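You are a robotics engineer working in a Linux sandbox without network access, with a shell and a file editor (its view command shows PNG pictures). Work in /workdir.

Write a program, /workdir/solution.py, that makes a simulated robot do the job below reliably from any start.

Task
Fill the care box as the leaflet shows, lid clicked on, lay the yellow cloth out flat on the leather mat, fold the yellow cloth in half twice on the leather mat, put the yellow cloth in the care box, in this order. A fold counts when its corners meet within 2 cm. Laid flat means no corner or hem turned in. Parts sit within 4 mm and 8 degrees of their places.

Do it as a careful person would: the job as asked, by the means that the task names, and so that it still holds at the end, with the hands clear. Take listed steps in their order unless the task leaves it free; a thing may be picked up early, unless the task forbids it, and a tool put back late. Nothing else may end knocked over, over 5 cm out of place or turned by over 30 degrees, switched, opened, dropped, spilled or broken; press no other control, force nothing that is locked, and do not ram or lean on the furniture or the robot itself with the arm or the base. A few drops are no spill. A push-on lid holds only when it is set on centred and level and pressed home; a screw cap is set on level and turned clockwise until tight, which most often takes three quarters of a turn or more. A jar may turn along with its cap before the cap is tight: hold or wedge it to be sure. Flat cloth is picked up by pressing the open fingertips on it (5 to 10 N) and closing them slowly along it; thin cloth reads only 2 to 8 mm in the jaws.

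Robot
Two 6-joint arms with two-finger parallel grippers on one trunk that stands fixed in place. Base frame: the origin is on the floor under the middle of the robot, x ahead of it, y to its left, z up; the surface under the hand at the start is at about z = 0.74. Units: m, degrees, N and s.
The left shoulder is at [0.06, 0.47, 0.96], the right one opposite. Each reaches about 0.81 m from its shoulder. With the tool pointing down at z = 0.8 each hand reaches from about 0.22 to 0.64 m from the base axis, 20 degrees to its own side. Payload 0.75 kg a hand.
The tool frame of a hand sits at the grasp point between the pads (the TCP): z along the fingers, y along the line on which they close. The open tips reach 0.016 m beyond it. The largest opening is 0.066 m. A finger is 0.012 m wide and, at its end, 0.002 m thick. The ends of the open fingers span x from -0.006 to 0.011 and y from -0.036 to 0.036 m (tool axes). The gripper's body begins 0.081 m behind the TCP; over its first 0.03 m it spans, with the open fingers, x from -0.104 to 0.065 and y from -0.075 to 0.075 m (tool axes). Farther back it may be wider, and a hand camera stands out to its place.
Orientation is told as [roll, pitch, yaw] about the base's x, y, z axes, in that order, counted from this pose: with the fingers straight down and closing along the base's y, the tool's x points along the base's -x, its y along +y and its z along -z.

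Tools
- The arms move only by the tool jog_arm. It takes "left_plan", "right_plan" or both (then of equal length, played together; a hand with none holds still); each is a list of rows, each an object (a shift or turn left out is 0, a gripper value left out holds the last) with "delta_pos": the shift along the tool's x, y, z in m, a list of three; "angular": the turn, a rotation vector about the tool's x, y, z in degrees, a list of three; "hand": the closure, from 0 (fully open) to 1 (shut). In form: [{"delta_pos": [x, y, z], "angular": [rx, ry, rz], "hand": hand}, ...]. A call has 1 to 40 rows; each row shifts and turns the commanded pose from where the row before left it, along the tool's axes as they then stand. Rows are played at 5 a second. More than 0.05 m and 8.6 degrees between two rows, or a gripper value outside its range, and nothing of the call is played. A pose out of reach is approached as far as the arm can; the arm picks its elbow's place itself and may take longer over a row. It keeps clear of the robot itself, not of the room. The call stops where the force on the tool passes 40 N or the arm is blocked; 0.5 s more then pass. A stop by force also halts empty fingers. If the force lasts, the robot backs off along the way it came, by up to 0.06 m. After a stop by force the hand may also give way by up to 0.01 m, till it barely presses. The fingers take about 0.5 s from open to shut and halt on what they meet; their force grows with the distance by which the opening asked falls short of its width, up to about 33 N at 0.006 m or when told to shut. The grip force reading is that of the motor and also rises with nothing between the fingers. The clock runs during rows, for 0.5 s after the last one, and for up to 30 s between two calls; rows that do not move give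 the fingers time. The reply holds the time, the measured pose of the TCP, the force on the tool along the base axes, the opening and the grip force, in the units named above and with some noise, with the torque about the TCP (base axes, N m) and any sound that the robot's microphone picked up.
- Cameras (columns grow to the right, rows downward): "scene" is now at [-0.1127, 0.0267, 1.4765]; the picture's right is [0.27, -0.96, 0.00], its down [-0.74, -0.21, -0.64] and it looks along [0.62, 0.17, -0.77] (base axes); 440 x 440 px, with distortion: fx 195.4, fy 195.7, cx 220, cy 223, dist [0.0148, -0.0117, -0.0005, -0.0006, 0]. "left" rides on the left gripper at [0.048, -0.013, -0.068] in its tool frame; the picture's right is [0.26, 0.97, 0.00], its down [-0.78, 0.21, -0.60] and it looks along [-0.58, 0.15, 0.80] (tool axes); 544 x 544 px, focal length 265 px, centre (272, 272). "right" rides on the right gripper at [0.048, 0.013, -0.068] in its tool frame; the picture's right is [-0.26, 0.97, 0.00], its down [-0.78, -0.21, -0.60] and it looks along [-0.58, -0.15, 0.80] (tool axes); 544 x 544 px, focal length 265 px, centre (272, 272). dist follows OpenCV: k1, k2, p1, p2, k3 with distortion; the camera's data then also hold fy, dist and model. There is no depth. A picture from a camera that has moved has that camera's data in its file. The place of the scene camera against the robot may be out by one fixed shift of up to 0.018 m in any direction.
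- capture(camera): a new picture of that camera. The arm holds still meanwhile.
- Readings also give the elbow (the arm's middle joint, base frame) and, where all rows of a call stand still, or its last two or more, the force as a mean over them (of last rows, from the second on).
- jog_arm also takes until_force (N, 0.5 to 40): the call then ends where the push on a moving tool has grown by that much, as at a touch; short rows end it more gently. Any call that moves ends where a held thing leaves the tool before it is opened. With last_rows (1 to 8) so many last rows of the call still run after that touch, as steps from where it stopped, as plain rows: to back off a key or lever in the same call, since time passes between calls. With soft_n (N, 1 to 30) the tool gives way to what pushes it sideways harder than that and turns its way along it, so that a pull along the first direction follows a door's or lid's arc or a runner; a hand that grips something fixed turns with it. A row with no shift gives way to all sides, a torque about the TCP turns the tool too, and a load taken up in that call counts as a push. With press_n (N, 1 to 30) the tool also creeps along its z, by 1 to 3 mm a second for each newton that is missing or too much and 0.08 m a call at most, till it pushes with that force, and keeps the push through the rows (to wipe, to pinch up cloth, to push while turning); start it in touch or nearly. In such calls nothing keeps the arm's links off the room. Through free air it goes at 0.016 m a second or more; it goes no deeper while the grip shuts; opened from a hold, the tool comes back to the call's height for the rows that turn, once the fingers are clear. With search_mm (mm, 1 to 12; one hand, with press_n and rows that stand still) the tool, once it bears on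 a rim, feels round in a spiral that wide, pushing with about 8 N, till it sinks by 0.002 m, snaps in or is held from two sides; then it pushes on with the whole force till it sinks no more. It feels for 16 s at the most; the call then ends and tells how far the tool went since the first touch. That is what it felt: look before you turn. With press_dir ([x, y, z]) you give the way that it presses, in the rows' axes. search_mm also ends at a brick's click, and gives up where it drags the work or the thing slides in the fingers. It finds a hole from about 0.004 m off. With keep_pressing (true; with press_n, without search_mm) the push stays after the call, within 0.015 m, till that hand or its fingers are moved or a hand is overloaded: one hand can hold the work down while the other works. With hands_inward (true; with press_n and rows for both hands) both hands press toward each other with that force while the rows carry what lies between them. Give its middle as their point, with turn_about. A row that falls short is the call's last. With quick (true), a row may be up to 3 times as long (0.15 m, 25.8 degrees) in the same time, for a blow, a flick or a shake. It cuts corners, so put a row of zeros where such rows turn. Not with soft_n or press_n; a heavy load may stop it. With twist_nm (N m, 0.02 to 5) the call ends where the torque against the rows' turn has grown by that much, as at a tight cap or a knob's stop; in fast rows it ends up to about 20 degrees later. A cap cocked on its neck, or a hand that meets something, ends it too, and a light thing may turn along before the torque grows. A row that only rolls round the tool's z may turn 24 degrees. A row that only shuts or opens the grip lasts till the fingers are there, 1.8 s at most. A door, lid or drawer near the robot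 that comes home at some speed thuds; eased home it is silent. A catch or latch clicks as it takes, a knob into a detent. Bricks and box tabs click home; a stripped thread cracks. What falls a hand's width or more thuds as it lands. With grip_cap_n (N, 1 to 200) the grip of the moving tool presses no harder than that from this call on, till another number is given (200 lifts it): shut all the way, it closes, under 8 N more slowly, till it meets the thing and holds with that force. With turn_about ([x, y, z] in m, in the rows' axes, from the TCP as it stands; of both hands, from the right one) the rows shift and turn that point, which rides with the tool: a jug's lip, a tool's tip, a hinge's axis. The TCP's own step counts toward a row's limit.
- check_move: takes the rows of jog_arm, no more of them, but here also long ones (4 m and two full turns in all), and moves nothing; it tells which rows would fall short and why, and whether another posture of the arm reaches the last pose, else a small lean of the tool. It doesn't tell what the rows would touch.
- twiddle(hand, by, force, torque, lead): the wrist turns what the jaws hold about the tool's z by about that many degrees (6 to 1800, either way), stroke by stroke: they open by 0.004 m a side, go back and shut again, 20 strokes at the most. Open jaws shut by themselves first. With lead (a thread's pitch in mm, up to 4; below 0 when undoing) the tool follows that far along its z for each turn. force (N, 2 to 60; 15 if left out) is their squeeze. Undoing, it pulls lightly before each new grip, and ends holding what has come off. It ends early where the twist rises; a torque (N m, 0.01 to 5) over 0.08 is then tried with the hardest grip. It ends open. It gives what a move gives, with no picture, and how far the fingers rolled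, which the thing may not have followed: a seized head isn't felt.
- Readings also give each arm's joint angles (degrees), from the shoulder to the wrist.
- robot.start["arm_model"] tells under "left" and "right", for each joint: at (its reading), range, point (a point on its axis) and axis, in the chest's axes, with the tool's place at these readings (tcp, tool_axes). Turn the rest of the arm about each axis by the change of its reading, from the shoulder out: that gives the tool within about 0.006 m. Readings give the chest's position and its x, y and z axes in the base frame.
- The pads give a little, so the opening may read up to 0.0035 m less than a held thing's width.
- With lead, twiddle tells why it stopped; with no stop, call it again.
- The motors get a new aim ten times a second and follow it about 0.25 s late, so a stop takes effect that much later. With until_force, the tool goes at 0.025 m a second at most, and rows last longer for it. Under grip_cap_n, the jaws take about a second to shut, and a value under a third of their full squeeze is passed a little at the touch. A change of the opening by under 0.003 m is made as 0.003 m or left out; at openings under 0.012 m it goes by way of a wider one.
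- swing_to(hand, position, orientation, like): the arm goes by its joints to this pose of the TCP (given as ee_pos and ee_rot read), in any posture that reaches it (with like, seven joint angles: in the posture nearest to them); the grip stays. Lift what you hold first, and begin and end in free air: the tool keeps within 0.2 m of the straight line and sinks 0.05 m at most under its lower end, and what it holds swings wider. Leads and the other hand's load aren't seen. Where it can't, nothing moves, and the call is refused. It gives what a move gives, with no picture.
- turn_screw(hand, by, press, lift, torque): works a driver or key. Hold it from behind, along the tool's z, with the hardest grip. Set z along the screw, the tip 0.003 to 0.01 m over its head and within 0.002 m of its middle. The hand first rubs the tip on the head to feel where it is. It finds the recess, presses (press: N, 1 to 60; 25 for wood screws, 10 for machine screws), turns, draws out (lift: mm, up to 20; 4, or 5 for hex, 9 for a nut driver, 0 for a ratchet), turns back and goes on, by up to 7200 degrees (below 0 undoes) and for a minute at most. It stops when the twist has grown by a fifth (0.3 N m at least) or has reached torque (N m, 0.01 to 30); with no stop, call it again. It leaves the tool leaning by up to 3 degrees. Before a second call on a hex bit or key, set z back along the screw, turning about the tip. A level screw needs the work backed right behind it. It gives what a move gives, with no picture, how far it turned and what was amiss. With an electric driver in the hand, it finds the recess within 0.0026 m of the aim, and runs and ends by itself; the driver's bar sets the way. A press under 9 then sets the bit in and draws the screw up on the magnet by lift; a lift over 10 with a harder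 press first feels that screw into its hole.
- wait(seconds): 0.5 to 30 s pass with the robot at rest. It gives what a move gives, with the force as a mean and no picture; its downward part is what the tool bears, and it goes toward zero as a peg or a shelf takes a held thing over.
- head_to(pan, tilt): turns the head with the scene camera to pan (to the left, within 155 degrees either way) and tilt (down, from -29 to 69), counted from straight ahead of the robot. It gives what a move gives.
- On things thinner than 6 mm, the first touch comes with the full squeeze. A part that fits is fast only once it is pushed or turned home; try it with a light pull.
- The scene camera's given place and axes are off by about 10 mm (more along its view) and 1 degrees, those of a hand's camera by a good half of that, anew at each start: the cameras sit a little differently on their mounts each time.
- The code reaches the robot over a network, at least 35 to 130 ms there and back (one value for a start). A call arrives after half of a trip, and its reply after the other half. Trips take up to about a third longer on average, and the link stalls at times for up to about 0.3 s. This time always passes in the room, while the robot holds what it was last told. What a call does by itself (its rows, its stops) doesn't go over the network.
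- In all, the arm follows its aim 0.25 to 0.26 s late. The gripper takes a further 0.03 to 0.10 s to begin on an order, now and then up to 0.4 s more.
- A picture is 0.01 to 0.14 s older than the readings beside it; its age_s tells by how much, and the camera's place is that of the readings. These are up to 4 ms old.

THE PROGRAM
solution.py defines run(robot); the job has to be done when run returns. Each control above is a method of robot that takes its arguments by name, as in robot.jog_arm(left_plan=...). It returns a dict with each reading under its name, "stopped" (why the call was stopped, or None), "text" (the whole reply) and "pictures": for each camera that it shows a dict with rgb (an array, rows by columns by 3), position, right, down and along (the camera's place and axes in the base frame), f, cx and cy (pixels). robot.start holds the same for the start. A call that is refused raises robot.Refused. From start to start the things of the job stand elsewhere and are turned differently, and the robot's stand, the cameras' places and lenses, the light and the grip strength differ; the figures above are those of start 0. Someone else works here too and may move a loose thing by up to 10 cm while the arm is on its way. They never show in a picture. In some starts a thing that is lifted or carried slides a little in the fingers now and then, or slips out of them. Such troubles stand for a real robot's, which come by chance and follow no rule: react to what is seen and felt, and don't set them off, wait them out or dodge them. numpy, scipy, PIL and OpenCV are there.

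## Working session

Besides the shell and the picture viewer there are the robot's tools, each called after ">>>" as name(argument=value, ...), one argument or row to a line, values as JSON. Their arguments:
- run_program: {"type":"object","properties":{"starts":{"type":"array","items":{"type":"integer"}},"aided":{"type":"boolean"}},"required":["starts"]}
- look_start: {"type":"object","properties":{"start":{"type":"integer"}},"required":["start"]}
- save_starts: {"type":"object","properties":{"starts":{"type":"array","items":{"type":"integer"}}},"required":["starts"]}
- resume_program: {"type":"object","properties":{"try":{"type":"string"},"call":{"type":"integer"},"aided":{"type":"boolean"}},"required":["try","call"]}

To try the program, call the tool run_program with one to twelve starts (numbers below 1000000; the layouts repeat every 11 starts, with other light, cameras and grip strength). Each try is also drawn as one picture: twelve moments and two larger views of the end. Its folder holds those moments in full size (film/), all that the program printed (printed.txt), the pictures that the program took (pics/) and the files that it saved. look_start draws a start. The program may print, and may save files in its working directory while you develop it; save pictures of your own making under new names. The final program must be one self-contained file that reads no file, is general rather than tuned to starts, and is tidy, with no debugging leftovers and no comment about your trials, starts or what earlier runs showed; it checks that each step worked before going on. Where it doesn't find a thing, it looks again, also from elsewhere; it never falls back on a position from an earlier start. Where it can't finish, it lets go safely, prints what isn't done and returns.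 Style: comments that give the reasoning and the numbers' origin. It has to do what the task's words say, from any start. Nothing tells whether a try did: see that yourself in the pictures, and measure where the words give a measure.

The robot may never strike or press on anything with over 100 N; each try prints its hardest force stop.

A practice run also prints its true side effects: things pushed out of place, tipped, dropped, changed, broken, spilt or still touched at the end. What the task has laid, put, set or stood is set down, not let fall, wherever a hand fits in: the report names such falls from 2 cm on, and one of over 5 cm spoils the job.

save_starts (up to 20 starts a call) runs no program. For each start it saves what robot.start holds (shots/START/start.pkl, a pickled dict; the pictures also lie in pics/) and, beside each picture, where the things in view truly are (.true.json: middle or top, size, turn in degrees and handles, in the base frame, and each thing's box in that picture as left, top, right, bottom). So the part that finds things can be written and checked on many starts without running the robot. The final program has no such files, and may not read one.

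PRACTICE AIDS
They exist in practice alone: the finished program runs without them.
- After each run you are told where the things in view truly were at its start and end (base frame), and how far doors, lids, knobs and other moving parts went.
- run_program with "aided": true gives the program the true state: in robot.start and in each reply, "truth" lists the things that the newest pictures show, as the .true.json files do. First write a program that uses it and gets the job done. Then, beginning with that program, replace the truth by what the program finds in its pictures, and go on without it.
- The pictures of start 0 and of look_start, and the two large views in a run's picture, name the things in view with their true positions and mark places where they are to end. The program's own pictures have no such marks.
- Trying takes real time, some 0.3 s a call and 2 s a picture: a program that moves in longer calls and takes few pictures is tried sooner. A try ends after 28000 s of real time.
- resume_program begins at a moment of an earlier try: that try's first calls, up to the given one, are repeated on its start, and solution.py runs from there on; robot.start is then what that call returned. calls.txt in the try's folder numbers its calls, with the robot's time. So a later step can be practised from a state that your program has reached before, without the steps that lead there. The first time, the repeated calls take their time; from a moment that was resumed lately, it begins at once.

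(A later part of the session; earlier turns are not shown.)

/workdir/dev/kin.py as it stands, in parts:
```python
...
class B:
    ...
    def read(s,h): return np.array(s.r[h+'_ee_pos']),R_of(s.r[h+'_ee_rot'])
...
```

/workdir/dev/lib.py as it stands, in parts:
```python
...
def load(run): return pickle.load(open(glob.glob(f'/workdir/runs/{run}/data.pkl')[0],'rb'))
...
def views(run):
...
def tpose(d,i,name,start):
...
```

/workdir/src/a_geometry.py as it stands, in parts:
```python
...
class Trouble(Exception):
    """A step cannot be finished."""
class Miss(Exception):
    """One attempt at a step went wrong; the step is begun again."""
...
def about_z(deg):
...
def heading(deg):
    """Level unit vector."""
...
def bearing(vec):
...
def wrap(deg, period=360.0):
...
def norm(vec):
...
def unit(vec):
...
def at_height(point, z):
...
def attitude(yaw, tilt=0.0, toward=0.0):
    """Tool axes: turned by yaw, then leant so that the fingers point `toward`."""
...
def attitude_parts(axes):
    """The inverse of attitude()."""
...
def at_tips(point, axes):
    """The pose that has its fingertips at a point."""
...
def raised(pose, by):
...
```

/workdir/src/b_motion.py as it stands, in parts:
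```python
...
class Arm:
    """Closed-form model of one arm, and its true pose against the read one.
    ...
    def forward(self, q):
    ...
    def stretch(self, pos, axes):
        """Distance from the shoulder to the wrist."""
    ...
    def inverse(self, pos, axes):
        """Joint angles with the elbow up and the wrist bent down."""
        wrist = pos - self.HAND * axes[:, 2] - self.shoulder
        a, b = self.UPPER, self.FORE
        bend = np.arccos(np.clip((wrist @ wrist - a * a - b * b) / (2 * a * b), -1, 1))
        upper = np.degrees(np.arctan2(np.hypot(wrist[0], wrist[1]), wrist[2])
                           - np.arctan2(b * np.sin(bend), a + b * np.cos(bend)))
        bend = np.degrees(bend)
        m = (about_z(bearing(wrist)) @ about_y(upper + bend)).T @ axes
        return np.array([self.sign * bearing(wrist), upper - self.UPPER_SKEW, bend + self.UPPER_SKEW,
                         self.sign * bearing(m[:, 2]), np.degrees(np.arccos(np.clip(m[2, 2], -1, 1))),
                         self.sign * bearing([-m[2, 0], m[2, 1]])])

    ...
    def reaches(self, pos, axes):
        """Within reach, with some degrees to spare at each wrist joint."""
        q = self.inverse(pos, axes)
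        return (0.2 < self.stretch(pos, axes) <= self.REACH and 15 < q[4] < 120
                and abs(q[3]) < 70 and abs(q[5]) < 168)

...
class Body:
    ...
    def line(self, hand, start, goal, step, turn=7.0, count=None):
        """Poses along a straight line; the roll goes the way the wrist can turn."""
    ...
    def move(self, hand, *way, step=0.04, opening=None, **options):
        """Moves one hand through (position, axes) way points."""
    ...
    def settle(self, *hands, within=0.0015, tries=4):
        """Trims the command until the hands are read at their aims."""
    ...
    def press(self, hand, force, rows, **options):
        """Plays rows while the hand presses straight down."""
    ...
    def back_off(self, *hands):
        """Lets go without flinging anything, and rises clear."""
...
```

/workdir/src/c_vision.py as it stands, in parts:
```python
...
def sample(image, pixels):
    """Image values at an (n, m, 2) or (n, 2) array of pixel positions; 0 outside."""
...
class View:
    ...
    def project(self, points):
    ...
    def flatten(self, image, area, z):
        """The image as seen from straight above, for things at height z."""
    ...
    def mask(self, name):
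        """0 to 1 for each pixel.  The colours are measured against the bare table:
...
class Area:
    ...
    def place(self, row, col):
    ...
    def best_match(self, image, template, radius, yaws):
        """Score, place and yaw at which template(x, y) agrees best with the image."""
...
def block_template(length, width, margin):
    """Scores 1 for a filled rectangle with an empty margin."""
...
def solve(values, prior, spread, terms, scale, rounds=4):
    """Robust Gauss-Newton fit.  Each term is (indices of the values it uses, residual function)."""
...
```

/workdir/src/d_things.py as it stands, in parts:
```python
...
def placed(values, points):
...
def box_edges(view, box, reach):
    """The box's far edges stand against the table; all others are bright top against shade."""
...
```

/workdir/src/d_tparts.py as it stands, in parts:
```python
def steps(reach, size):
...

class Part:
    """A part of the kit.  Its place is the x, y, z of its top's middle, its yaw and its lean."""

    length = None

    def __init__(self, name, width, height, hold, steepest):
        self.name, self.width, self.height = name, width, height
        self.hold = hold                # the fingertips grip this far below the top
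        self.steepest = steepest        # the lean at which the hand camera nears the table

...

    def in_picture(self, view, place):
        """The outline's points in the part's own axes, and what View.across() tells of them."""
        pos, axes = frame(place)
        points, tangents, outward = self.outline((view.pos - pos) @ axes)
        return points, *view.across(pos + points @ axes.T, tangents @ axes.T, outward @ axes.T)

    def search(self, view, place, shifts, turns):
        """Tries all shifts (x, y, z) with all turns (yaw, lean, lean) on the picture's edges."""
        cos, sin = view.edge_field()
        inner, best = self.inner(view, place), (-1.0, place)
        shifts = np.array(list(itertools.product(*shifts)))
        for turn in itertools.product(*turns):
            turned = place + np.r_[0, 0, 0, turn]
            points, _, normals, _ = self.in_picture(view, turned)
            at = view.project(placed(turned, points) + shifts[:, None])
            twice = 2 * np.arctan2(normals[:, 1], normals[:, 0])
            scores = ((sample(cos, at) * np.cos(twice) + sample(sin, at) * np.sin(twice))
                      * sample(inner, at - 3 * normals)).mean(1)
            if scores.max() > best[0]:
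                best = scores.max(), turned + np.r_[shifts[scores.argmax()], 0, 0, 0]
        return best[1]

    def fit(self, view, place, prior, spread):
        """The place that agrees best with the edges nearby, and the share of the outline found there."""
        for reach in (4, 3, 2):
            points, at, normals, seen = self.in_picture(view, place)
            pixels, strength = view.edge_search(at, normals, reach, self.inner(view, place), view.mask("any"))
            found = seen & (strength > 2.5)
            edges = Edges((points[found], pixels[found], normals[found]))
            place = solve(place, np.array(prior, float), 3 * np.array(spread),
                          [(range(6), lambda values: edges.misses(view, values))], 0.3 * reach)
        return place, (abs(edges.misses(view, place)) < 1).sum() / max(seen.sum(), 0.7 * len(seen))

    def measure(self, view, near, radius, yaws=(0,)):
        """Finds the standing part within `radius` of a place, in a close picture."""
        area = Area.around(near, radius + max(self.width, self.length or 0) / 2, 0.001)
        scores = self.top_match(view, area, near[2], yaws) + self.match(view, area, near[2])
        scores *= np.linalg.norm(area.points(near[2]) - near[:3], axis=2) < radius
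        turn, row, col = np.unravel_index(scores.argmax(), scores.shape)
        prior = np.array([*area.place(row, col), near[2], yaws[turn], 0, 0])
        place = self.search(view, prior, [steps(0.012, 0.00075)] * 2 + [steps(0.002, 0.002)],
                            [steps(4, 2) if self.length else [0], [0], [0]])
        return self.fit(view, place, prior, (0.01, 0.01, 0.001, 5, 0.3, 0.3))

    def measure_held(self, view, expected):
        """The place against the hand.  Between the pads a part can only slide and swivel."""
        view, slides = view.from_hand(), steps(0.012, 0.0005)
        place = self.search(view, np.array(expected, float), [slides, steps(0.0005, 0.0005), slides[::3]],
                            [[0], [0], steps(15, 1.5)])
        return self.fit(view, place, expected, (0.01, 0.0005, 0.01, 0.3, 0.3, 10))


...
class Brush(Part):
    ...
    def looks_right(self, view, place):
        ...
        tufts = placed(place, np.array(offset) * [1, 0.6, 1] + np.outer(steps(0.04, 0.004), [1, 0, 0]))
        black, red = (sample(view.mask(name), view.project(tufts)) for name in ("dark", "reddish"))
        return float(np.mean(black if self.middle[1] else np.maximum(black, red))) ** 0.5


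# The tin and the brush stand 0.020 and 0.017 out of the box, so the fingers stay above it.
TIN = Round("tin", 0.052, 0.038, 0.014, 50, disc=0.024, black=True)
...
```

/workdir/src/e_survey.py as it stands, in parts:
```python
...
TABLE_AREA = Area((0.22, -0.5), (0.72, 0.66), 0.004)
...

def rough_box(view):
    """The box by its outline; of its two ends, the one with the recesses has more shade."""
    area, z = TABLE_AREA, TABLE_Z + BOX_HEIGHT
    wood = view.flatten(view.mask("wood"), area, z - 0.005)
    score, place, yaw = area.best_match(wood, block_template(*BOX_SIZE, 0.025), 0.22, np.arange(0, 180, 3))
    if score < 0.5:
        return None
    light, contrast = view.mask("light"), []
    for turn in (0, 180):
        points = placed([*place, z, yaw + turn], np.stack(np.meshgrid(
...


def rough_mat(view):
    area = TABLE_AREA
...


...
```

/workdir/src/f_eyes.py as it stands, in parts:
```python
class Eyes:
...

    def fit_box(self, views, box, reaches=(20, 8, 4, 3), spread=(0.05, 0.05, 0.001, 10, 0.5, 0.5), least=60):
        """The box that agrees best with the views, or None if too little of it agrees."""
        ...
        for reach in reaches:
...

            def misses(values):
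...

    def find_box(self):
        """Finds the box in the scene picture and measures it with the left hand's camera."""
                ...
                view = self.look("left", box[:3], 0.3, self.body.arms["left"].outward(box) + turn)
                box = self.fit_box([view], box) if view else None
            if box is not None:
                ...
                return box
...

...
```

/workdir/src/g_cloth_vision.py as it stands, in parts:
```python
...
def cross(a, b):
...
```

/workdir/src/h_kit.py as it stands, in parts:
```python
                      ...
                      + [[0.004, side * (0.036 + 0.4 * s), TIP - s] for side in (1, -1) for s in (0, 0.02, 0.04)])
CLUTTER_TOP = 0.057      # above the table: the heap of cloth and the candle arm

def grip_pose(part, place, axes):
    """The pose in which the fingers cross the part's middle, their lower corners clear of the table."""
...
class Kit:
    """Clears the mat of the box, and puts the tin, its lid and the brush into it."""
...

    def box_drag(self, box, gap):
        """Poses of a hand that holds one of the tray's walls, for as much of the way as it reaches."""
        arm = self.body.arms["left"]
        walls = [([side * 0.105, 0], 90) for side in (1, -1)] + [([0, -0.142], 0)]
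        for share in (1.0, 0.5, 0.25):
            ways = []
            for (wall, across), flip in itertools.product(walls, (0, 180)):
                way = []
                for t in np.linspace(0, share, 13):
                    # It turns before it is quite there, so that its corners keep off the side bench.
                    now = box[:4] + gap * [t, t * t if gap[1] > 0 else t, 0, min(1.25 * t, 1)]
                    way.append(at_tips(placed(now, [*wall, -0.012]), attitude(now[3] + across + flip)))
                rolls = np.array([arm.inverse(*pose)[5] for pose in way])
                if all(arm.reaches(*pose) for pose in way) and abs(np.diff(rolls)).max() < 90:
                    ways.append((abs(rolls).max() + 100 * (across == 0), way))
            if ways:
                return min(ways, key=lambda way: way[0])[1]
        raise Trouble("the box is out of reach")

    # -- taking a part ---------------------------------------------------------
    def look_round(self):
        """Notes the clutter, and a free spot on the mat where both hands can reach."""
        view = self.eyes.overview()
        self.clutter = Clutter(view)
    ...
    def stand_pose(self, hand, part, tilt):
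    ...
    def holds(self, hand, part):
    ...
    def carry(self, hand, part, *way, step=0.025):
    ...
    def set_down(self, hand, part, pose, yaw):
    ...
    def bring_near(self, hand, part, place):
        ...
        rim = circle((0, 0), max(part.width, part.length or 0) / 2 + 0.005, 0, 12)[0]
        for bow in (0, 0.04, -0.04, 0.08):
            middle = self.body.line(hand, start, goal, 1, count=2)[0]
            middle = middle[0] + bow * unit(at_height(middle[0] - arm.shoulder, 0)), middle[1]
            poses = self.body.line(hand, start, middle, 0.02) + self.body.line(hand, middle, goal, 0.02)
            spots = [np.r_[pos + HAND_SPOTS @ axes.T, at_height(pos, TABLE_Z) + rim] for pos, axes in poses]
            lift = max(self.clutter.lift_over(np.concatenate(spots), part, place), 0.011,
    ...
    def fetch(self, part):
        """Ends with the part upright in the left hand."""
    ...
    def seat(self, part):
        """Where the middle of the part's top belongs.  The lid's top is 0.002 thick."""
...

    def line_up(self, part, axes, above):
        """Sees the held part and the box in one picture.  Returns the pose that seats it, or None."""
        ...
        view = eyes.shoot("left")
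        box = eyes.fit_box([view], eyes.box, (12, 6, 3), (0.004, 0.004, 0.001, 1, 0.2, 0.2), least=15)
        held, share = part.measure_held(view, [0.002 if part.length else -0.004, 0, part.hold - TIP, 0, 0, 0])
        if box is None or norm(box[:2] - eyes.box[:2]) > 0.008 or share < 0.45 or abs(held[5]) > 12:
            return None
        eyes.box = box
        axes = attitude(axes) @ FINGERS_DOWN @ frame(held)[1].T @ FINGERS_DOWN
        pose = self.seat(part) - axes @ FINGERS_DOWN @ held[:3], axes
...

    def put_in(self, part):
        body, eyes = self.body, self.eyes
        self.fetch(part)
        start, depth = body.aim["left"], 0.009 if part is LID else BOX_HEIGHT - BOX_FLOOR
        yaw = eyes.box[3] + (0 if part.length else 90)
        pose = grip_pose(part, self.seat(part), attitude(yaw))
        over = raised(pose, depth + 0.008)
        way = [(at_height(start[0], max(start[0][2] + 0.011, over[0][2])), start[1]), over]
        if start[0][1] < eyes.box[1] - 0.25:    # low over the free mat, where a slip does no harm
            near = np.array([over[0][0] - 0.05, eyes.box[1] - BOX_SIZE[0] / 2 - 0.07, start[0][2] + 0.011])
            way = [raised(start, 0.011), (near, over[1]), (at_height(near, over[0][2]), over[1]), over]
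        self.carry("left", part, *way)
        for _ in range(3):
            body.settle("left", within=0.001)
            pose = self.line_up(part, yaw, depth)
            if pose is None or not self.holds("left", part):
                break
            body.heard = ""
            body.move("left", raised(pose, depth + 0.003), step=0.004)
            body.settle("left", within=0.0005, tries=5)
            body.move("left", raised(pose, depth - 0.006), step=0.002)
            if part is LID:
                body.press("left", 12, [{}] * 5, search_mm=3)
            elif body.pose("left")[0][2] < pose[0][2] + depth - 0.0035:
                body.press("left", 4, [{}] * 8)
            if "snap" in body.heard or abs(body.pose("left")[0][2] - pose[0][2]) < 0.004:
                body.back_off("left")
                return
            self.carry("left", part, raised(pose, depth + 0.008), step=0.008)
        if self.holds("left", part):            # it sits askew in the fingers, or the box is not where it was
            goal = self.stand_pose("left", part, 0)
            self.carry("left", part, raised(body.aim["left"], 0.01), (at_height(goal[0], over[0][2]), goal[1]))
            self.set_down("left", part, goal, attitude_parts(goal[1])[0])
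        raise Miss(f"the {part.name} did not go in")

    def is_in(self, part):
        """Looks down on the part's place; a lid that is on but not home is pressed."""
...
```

View /workdir/dev/m.png

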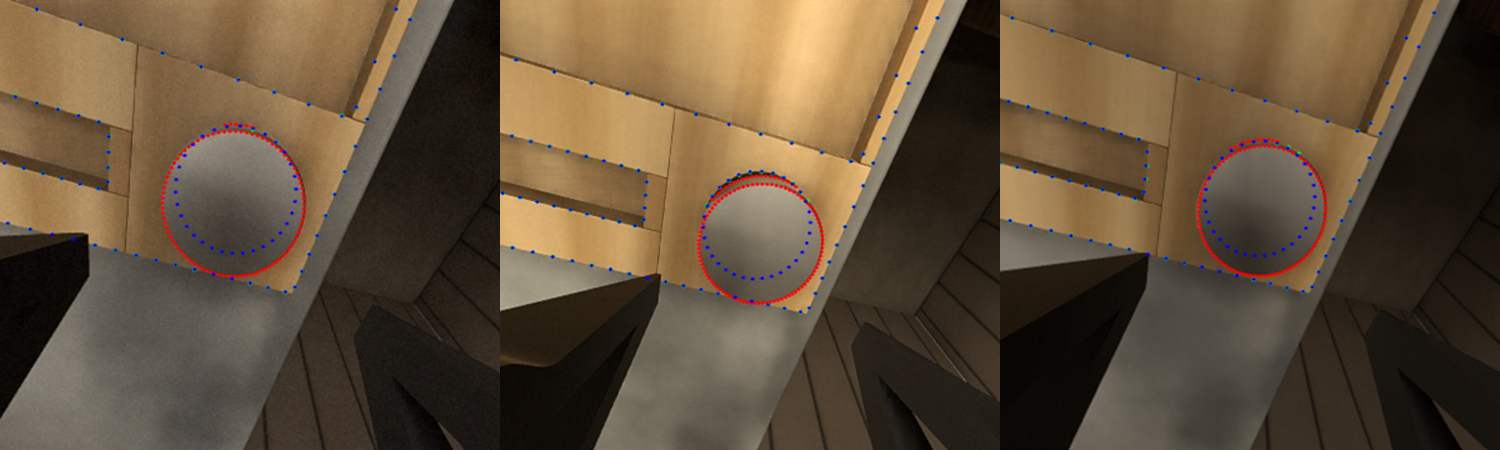

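```bash
cd /workdir && python3 - <<'E'
import re
f='src/d_tparts.py'; s=open(f).read()
old=s[s.index('    def search(self, view, place, shifts, turns):'):s.index('    def fit(self, view, place, prior, spread):')]
s=s.replace(old,'')
old2=s[s.index('    def in_picture(self, view, place):'):s.index('    def fit(self, view, place, prior, spread):')]
s=s.replace(old2,'')
shape='''class Shape:
    """A thing known by its outline.  Its place is the x, y, z of its top's middle, its yaw and its lean."""

    def inner(self, view, place):
        """The mask that holds just inside the outline."""
        return view.mask("any")

'''+old2+old.replace('''"""Tries all shifts (x, y, z) with all turns (yaw, lean, lean) on the picture's edges."""''','''"""Tries all shifts (x, y, z) with all turns (yaw, lean, lean).  Returns the best score and place."""''').replace('return best[1]','return best')+'''
class BoxTop(Shape):
    def outline(self, eye):
        points, outward = (np.concatenate(part) for part in zip(BOX_EDGES, RECESS_EDGES))
        return points, np.cross(UP, outward), outward

    def align(self, view, box, within, turn, either_way=False):
        """The score and place of the best match near a box.  Its two ends differ only in the recesses."""
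        shifts, turns = [steps(within, 0.001)] * 2 + [[0]], [steps(turn, turn / 4), [0], [0]]
        return max((self.search(view, box + [0, 0, 0, flip, 0, 0], shifts, turns)
                    for flip in (0, 180)[:1 + either_way]), key=lambda found: found[0])


'''
s=s.replace('class Part:\n    """A part of the kit.  Its place is the x, y, z of its top\'s middle, its yaw and its lean."""',shape+'class Part(Shape):\n    """A part of the kit."""')
s=s.replace('place = self.search(view, prior, [steps(0.012, 0.00075)] * 2 + [steps(0.002, 0.002)],\n                            [','_, place = self.search(view, prior, [steps(0.012, 0.00075)] * 2 + [steps(0.002, 0.002)],\n                               [')
s=s.replace('place = self.search(view, np.array(expected, float), [slides, steps(0.0005, 0.0005), slides[::3]],\n                            [','_, place = self.search(view, np.array(expected, float), [slides, steps(0.0005, 0.0005), slides[::3]],\n                               [')
s=s.replace('# The tin and the brush stand','BOX = BoxTop()\n# The tin and the brush stand')
s=s.replace('''        black, red = (sample(view.mask(name), view.project(tufts)) for name in ("dark", "reddish"))
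        return float(np.mean(black if self.middle[1] else np.maximum(black, red))) ** 0.5''','''        dark, red = (sample(view.mask(name), view.project(tufts)) for name in ("dark", "reddish"))
        return float(np.mean(dark * (1 - red) if self.middle[1] else np.maximum(dark, red))) ** 0.5''')
open(f,'w').write(s)
f='src/b_motion.py'; s=open(f).read()
s=s.replace('''        """Joint angles with the elbow up and the wrist bent down."""''','''        """Joint angles with the elbow up and the forearm rolled by less than a quarter turn."""''')
s=s.replace('''        return np.array([self.sign * bearing(wrist), upper - self.UPPER_SKEW, bend + self.UPPER_SKEW,
                         self.sign * bearing(m[:, 2]), np.degrees(np.arccos(np.clip(m[2, 2], -1, 1))),
                         self.sign * bearing([-m[2, 0], m[2, 1]])])''','''        roll = wrap(bearing(m[:, 2]), 180)
        m = about_z(-roll) @ m
        return np.array([self.sign * bearing(wrist), upper - self.UPPER_SKEW, bend + self.UPPER_SKEW,
                         self.sign * roll, bearing([m[2, 2], m[0, 2]]), self.sign * bearing([m[1, 1], m[1, 0]])])''')
s=s.replace('''        """Within reach, with some degrees to spare at each wrist joint."""
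        q = self.inverse(pos, axes)
        return (0.2 < self.stretch(pos, axes) <= self.REACH and 15 < q[4] < 120
                and abs(q[3]) < 70 and abs(q[5]) < 168)''','''        """Within reach, with some degrees to spare.  The wrist may be straight only in the arm's plane."""
        q = self.inverse(pos, axes)
        return (0.2 < self.stretch(pos, axes) <= self.REACH and q[4] < 120 and abs(q[5]) < 168
                and abs(q[3]) < (70 if q[4] > 15 else 3))''')
open(f,'w').write(s)
E
cat > dev/t_flip.py <<'E'
import sys; sys.path.insert(0,'/workdir/dev')
from lib import *
s=pickle.load(open('shots/0/start.pkl','rb')); a=Arm('left',s); b=Arm('right',s)
for q in ([10,20,90,20,40,30],[10,20,90,-20,-20,-130],[-30,20,100,60,100,160]): print(a.inverse(*a.forward(q)),b.inverse(*b.forward(q)))
for r in sorted(glob.glob('runs/05[34]_start*')):
    d,V=views(r[5:]); st=int(r.split('start')[1]); out=r[5:]
    for i,p in enumerate(d['pics'][:26]):
        t=tpose(d,i,'care box',st) if p['truth'] else None
        if t is None: continue
        if p['cam']=='scene' and i in(0,18,20,22):
            v=V(i); b=rough_box(v); t0=time.time()
            sc=[BOX.align(v,b+[0,0,0,f,0,0],0.012,4)[0] for f in (0,180)]
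            out+=' s%d:%d(%.2f %.2f)'%(i,wrap(b[3]-t[3]),*sc)
        elif 'find_box' in p['tag']:
            v=V(i); b=rough_box(V(i-1)); b[2]=d['cal']['mat'][2]+0.0205
            sc=[BOX.align(v,b+[0,0,0,f,0,0],0.015,4) for f in (0,180)]
            out+=' l%d:%d(%.2f %.2f)%s'%(i,wrap(b[3]-t[3]),sc[0][0],sc[1][0],((max(sc,key=lambda x:x[0])[1]-t)[:2]*1000).round())
    print(out)
E
python3 dev/t_flip.py; python3 dev/t_id2.py
```

```text
[10. 20. 90. 20. 40. 30.] [10. 20. 90. 20. 40. 30.]
[  10.   20.   90.  -20.  -20. -130.] [  10.   20.   90.  -20.  -20. -130.]
[-30.  20. 100.  60. 100. 160.] [-30.  20. 100.  60. 100. 160.]
053_start15 s0:1(0.79 0.49) s18:1(0.79 0.49) s22:1(0.78 0.47)
053_start3 s0:0(0.80 0.52) s18:0(0.80 0.53) s22:0(0.80 0.52)
053_start6 s0:0(0.76 0.54) s18:0(0.76 0.54) s22:0(0.76 0.53)
053_start8 s0:0(0.81 0.51) s18:0(0.80 0.50) s22:0(0.81 0.50)
053_start9 s0:0(0.80 0.55) s18:0(0.80 0.54) s22:0(0.80 0.54)
054_start15 s0:1(0.80 0.49) s18:1(0.79 0.49) l19:1(0.72 0.39)[-0. -0.] s20:0(0.73 0.43) l21:0(0.73 0.39)[-2.  1.] s22:0(0.72 0.44)
054_start3 s0:0(0.81 0.55) s18:0(0.81 0.55) l19:0(0.90 0.46)[1. 2.] s20:0(0.70 0.45) l21:0(0.83 0.44)[1. 2.] s22:0(0.69 0.46)
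054_start6 s0:0(0.76 0.54) s18:0(0.76 0.54) l19:0(0.86 0.44)[-1. -0.] s20:0(0.69 0.45) l21:0(0.77 0.42)[-0.  1.] s22:0(0.69 0.46)
054_start7 s0:-178(0.48 0.73) s18:-178(0.47 0.72) l19:-178(0.42 0.79)[ 0. -1.] s20:0(0.77 0.54) l21:0(0.75 0.40)[0. 0.] s22:179(0.52 0.68) l23:179(0.40 0.83)[-0. -1.] l24:2(0.69 0.50)[1. 3.] l25:179(0.40 0.82)[-0.  0.]
054_start8 s0:0(0.80 0.51) s18:0(0.80 0.50) l19:0(0.86 0.47)[-1.  1.] s20:0(0.81 0.49) l21:0(0.76 0.37)[-1.  0.] s22:0(0.81 0.49)
054_start9 s0:0(0.79 0.56) s18:0(0.79 0.56) l19:0(0.85 0.42)[0. 0.] s20:0(0.74 0.47) l21:0(0.74 0.37)[-0.  0.] s22:0(0.74 0.47)
054_start8 62 err [-0.5  1.5  2.2] 0.6 0.77 1.0
054_start8 62 err [  6.9 -12.3  -8.3] -2.1 0.48 0.16
054_start8 68 err [-0.8  1.7  2.2] 0.5 0.78 1.0
054_start8 68 err [ 4.8 -9.8 -5.3] -0.1 0.81 0.04
054_start6 41 err [-0.9 -0.5  2.3] 1.8 0.68 1.0
054_start6 41 err [-4.4  0.6 -7.4] -0.0 0.31 0.0
054_start6 51 err [-0.9 -0.5  2.3] 1.9 0.66 1.0
054_start6 51 err [-3.8 -0.3 -7.5] 0.6 0.33 0.0
054_start6 71 err [-1.2 -0.6  2.5] 2.0 0.67 1.0
054_start6 71 err [-3.7  0.3 -7.7] 0.0 0.22 0.0
054_start6 72 err [ 1.  -1.3 -1.9] 0.6 0.81 1.0
054_start6 72 err [ 4.7  4.7 -8.8] 1.5 0.68 0.1
```

```bash
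cd /workdir && python3 - <<'E'
f='src/e_survey.py'; s=open(f).read()
a=s.index('def rough_box(view):'); b=s.index('def rough_mat(view):')
s=s[:a]+'''def rough_box(view):
    """The box by its colour and outline in a scene picture."""
    area, z = TABLE_AREA, TABLE_Z + BOX_HEIGHT
    wood = view.flatten(view.mask("wood"), area, z - 0.005)
    score, place, yaw = area.best_match(wood, block_template(*BOX_SIZE, 0.025), 0.22, np.arange(0, 180, 3))
    return BOX.align(view, np.array([*place, z, yaw, 0, 0]), 0.012, 4, either_way=True)[1] if score > 0.5 else None


'''+s[b:]
open(f,'w').write(s)
f='src/f_eyes.py'; s=open(f).read()
a=s.index('    def fit_box('); b=s.index('    def find_box(')
s=s[:a]+'''    def fit_box(self, view, box, within=0.01, least=15):
        """The box in a hand's picture, near where it was, or None if too little of it agrees."""
        box = np.array([*box[:2], self.mat[2] + BOX_HEIGHT - 0.0015, box[3], 0, 0])
        box = prior = BOX.align(view, box, within, 200 * within)[1]
        for reach in (5, 3):
            edges = box_edges(view, box, reach)
            box = solve(box, prior, 3 * np.array([0.004, 0.004, 0.001, 1, 0.3, 0.3]),
                        [(range(6), lambda values: edges.misses(view, values))], 0.2 * reach)
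        fits = abs(edges.misses(view, box)) < 1.2
        return box if fits.sum() > least and fits.mean() > 0.6 else None

'''+s[b:]
s=s.replace('self.fit_box([view], box) if view','self.fit_box(view, box, 0.016, least=60) if view')
open(f,'w').write(s)
f='src/h_kit.py'; s=open(f).read()
s=s.replace('eyes.fit_box([view], eyes.box, (12, 6, 3), (0.004, 0.004, 0.001, 1, 0.2, 0.2), least=15)','eyes.fit_box(view, eyes.box)')
s=s.replace('if box is None or norm(box[:2] - eyes.box[:2]) > 0.008 or share','if box is None or share')
a=s.index('    def box_drag('); b=s.index('    # -- taking a part')
s=s[:a]+'''    def box_drag(self, box, gap):
        """Poses of a hand that holds one of the tray's walls, for as much of the way as it reaches."""
        arm, bench = self.body.arms["left"], self.eyes.mat[1] + BENCH_BEYOND_MAT
        walls = [([side * 0.105, 0], 90) for side in (1, -1)] + [([0, -0.142], 0)]
        for share in (1.0, 0.5, 0.25):
            ways = []
            for (wall, across), flip, bow in itertools.product(walls, (0, 180), (0, 0.04, 0.08)):
                way, left_most = [], []
                for t in np.linspace(0, share, 13):
                    # It turns before it is quite there, and if need be on a bow away from the side bench.
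                    now = box[:4] + gap * [t, t * t if gap[1] > 0 else t, 0, min(1.25 * t, 1)]
                    now[1] -= bow * np.sin(np.pi * t)
                    pos, axes = at_tips(placed(now, [*wall, -0.012]), attitude(now[3] + across + flip))
                    way.append((pos, axes))
                    left_most.append(np.r_[pos + HAND_BODY @ axes.T, placed(now, BOX_EDGES[0])][:, 1].max())
                rolls = np.array([arm.inverse(*pose)[5] for pose in way])
                if all(arm.reaches(*pose) for pose in way) and abs(np.diff(rolls)).max() < 90 and max(left_most) < bench:
                    ways.append((abs(rolls).max() + 100 * (across == 0) + 2000 * bow, way))
            if ways:
                return min(ways, key=lambda way: way[0])[1]
        raise Trouble("the box is out of reach")

'''+s[b:]
s=s.replace('CLUTTER_TOP = ','HAND_BODY = np.array([[x, y, -0.081] for x in (-0.104, 0.065) for y in (-0.075, 0.075)])\nBENCH_BEYOND_MAT = 0.475     # a higher bench stands left of the table, 0.49 from the mat\'s middle\nCLUTTER_TOP = ')
a=s.index('    def put_in('); b=s.index('    def is_in(')
s=s[:a]+'''    def put_in(self, part):
        body, eyes = self.body, self.eyes
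        self.fetch(part)
        start, depth = body.aim["left"], 0.009 if part is LID else BOX_HEIGHT - BOX_FLOOR
        yaw = eyes.box[3] + (0 if part.length else 90)
        pose = grip_pose(part, self.seat(part), attitude(yaw))
        over = raised(pose, depth + 0.02)
        beside = np.array([over[0][0] - 0.05, eyes.box[1] - BOX_SIZE[0] / 2 - 0.08, over[0][2]]), over[1]
        if start[0][1] < beside[0][1]:          # low over the free mat, where a slip does no harm
            self.carry("left", part, raised(start, 0.011), (at_height(beside[0], start[0][2] + 0.011), over[1]), beside)
        else:
            self.carry("left", part, (at_height(start[0], max(start[0][2], over[0][2])), start[1]))
        body.settle("left", within=0.004)       # the load may hold it down, and it has to clear the box
        self.carry("left", part, over, raised(pose, depth + 0.009))
        for _ in range(3):
            body.settle("left", within=0.002, tries=2)
            pose = self.line_up(part, yaw)
            if pose is None or not self.holds("left", part):
                break
            body.heard = ""
            body.move("left", raised(pose, depth + 0.003), step=0.004)
            body.settle("left", within=0.0008)
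            body.press("left", 12 if part is LID else 8, [{}] * 5, search_mm=3)
            print("   in?", ((body.pose("left")[0] - pose[0]) * 1000).round(1), body.state["stopped"])
            if "snap" in body.heard or abs(body.pose("left")[0][2] - pose[0][2]) < 0.004:
                body.back_off("left")
                return
            self.carry("left", part, raised(pose, depth + 0.009), step=0.008)
        if self.holds("left", part):            # it sits askew in the fingers, or the box is not where it was
            goal = self.stand_pose("left", part, 0)
            self.carry("left", part, raised(body.aim["left"], 0.025))
            self.carry("left", part, (at_height(goal[0], body.aim["left"][0][2]), goal[1]))
            self.set_down("left", part, goal, attitude_parts(goal[1])[0])
        raise Miss(f"the {part.name} did not go in")

'''+s[b:]
s=s.replace('def line_up(self, part, axes, above):','def line_up(self, part, yaw):').replace('axes = attitude(axes) @ FINGERS_DOWN','axes = attitude(yaw) @ FINGERS_DOWN')
s=s.replace('''        if box is None or share < 0.45''','''        print("   held", (1000 * held[:3]).round(1), held[3:].round(), round(share, 2), box is None or ((box - eyes.box)[:4] * [1e3, 1e3, 1e3, 1]).round(1))
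        if box is None or share < 0.45''')
s=s.replace('''        for bow in (0, 0.04, -0.04, 0.08):
            middle = self.body.line(hand, start, goal, 1, count=2)[0]
            middle = middle[0] + bow * unit(at_height(middle[0] - arm.shoulder, 0)), middle[1]
''','''        for bow in (0, 0.04, -0.04, 0.08):
            middle = (start[0] + goal[0]) / 2
            out = arm.outward(middle)           # from here on the hand leans in the arm's plane
            middle = middle + bow * heading(out), attitude(out, attitude_parts(start[1])[1], out)
''')
open(f,'w').write(s)
E
cat > dev/t_drag.py <<'E'
import sys; sys.path.insert(0,'/workdir/dev')
from lib import *
import json
class B: pass
s=pickle.load(open('shots/0/start.pkl','rb')); b=B(); b.arms={h:Arm(h,s) for h in HANDS}; e=B()
def plan(box,my):
    e.mat=np.array([0.455,my,0.742,0]); k=Kit(b,e); goal=np.array([0.45,my+0.3075,0,-90]); gap=np.r_[goal[:2]-box[:2],0,wrap(goal[3]-box[3])]
    try: w=k.box_drag(box,gap); return '%d>%d'%(attitude_parts(w[0][1])[0],attitude_parts(w[-1][1])[0]),w[6][0][:2].round(2),w[-1][0][:2].round(2)
    except Trouble: return None
for k in range(11):
    t=json.load(open(glob.glob(f'shots/{k}/pics/*scene.true.json')[0])); t=t if isinstance(t,list) else t.get('things',t)
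    p=[x for x in t if x['name']=='care box'][0]; print(k,p['centre'][:2],p['yaw'],plan(np.array([*p['centre'][:2],0.762,p['yaw'],0,0]),0.195+0.05*(k==8)))
print(plan(np.array([.441,.502,.762,90,0,0]),.195),plan(np.array([.451,.544,.762,166,0,0]),.195),plan(np.array([.451,.58,.762,-90,0,0]),.195))
E
python3 dev/t_drag.py
```

```text
0 [0.435, 0.39] -28.0 ('62>0', array([0.49, 0.32]), array([0.45, 0.4 ]))
1 [0.425, 0.459] 81.0 ('171>0', array([0.53, 0.43]), array([0.45, 0.4 ]))
2 [0.457, 0.382] 84.0 ('84>-90', array([0.4 , 0.28]), array([0.31, 0.5 ]))
3 [0.387, 0.442] -178.0 ('-88>0', array([0.36, 0.37]), array([0.45, 0.4 ]))
4 [0.489, 0.428] -101.0 ('-11>0', array([0.47, 0.34]), array([0.45, 0.4 ]))
5 [0.471, 0.415] -11.0 ('79>0', array([0.52, 0.35]), array([0.45, 0.4 ]))
6 [0.489, 0.421] -162.0 ('-72>0', array([0.43, 0.35]), array([0.45, 0.4 ]))
7 [0.454, 0.416] 59.0 ('149>0', array([0.54, 0.38]), array([0.45, 0.4 ]))
8 [0.537, 0.444] -9.0 ('81>0', array([0.55, 0.38]), array([0.45, 0.45]))
9 [0.414, 0.419] 177.0 ('-93>0', array([0.38, 0.35]), array([0.45, 0.4 ]))
10 [0.491, 0.42] -123.0 ('-33>0', array([0.45, 0.34]), array([0.45, 0.4 ]))
('90>-90', array([0.39, 0.33]), array([0.31, 0.5 ])) None None
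```

```bash
cd /workdir && python3 - <<'E'
f='src/h_kit.py'; s=open(f).read()
s=s.replace('''                    left_most.append(np.r_[pos + HAND_BODY @ axes.T, placed(now, BOX_EDGES[0])][:, 1].max())
''','''                    left_most += [*(pos + HAND_BODY @ axes.T)[:, 1], placed(now, BOX_EDGES[0])[:, 1].max() - beyond]
''')
s=s.replace('''        for share in (1.0, 0.5, 0.25):
            ways = []''','''        beyond = max(placed(box, BOX_EDGES[0])[:, 1].max() + 0.003 - bench, 0)
        for share in (1.0, 0.5, 0.25):
            ways = []''')
open(f,'w').write(s)
E
python3 dev/t_drag.py | tail -1
```

```text
('90>-90', array([0.39, 0.33]), array([0.31, 0.5 ])) ('-104>0', array([0.39, 0.44]), array([0.45, 0.4 ])) ('0>0', array([0.45, 0.44]), array([0.45, 0.4 ]))
```

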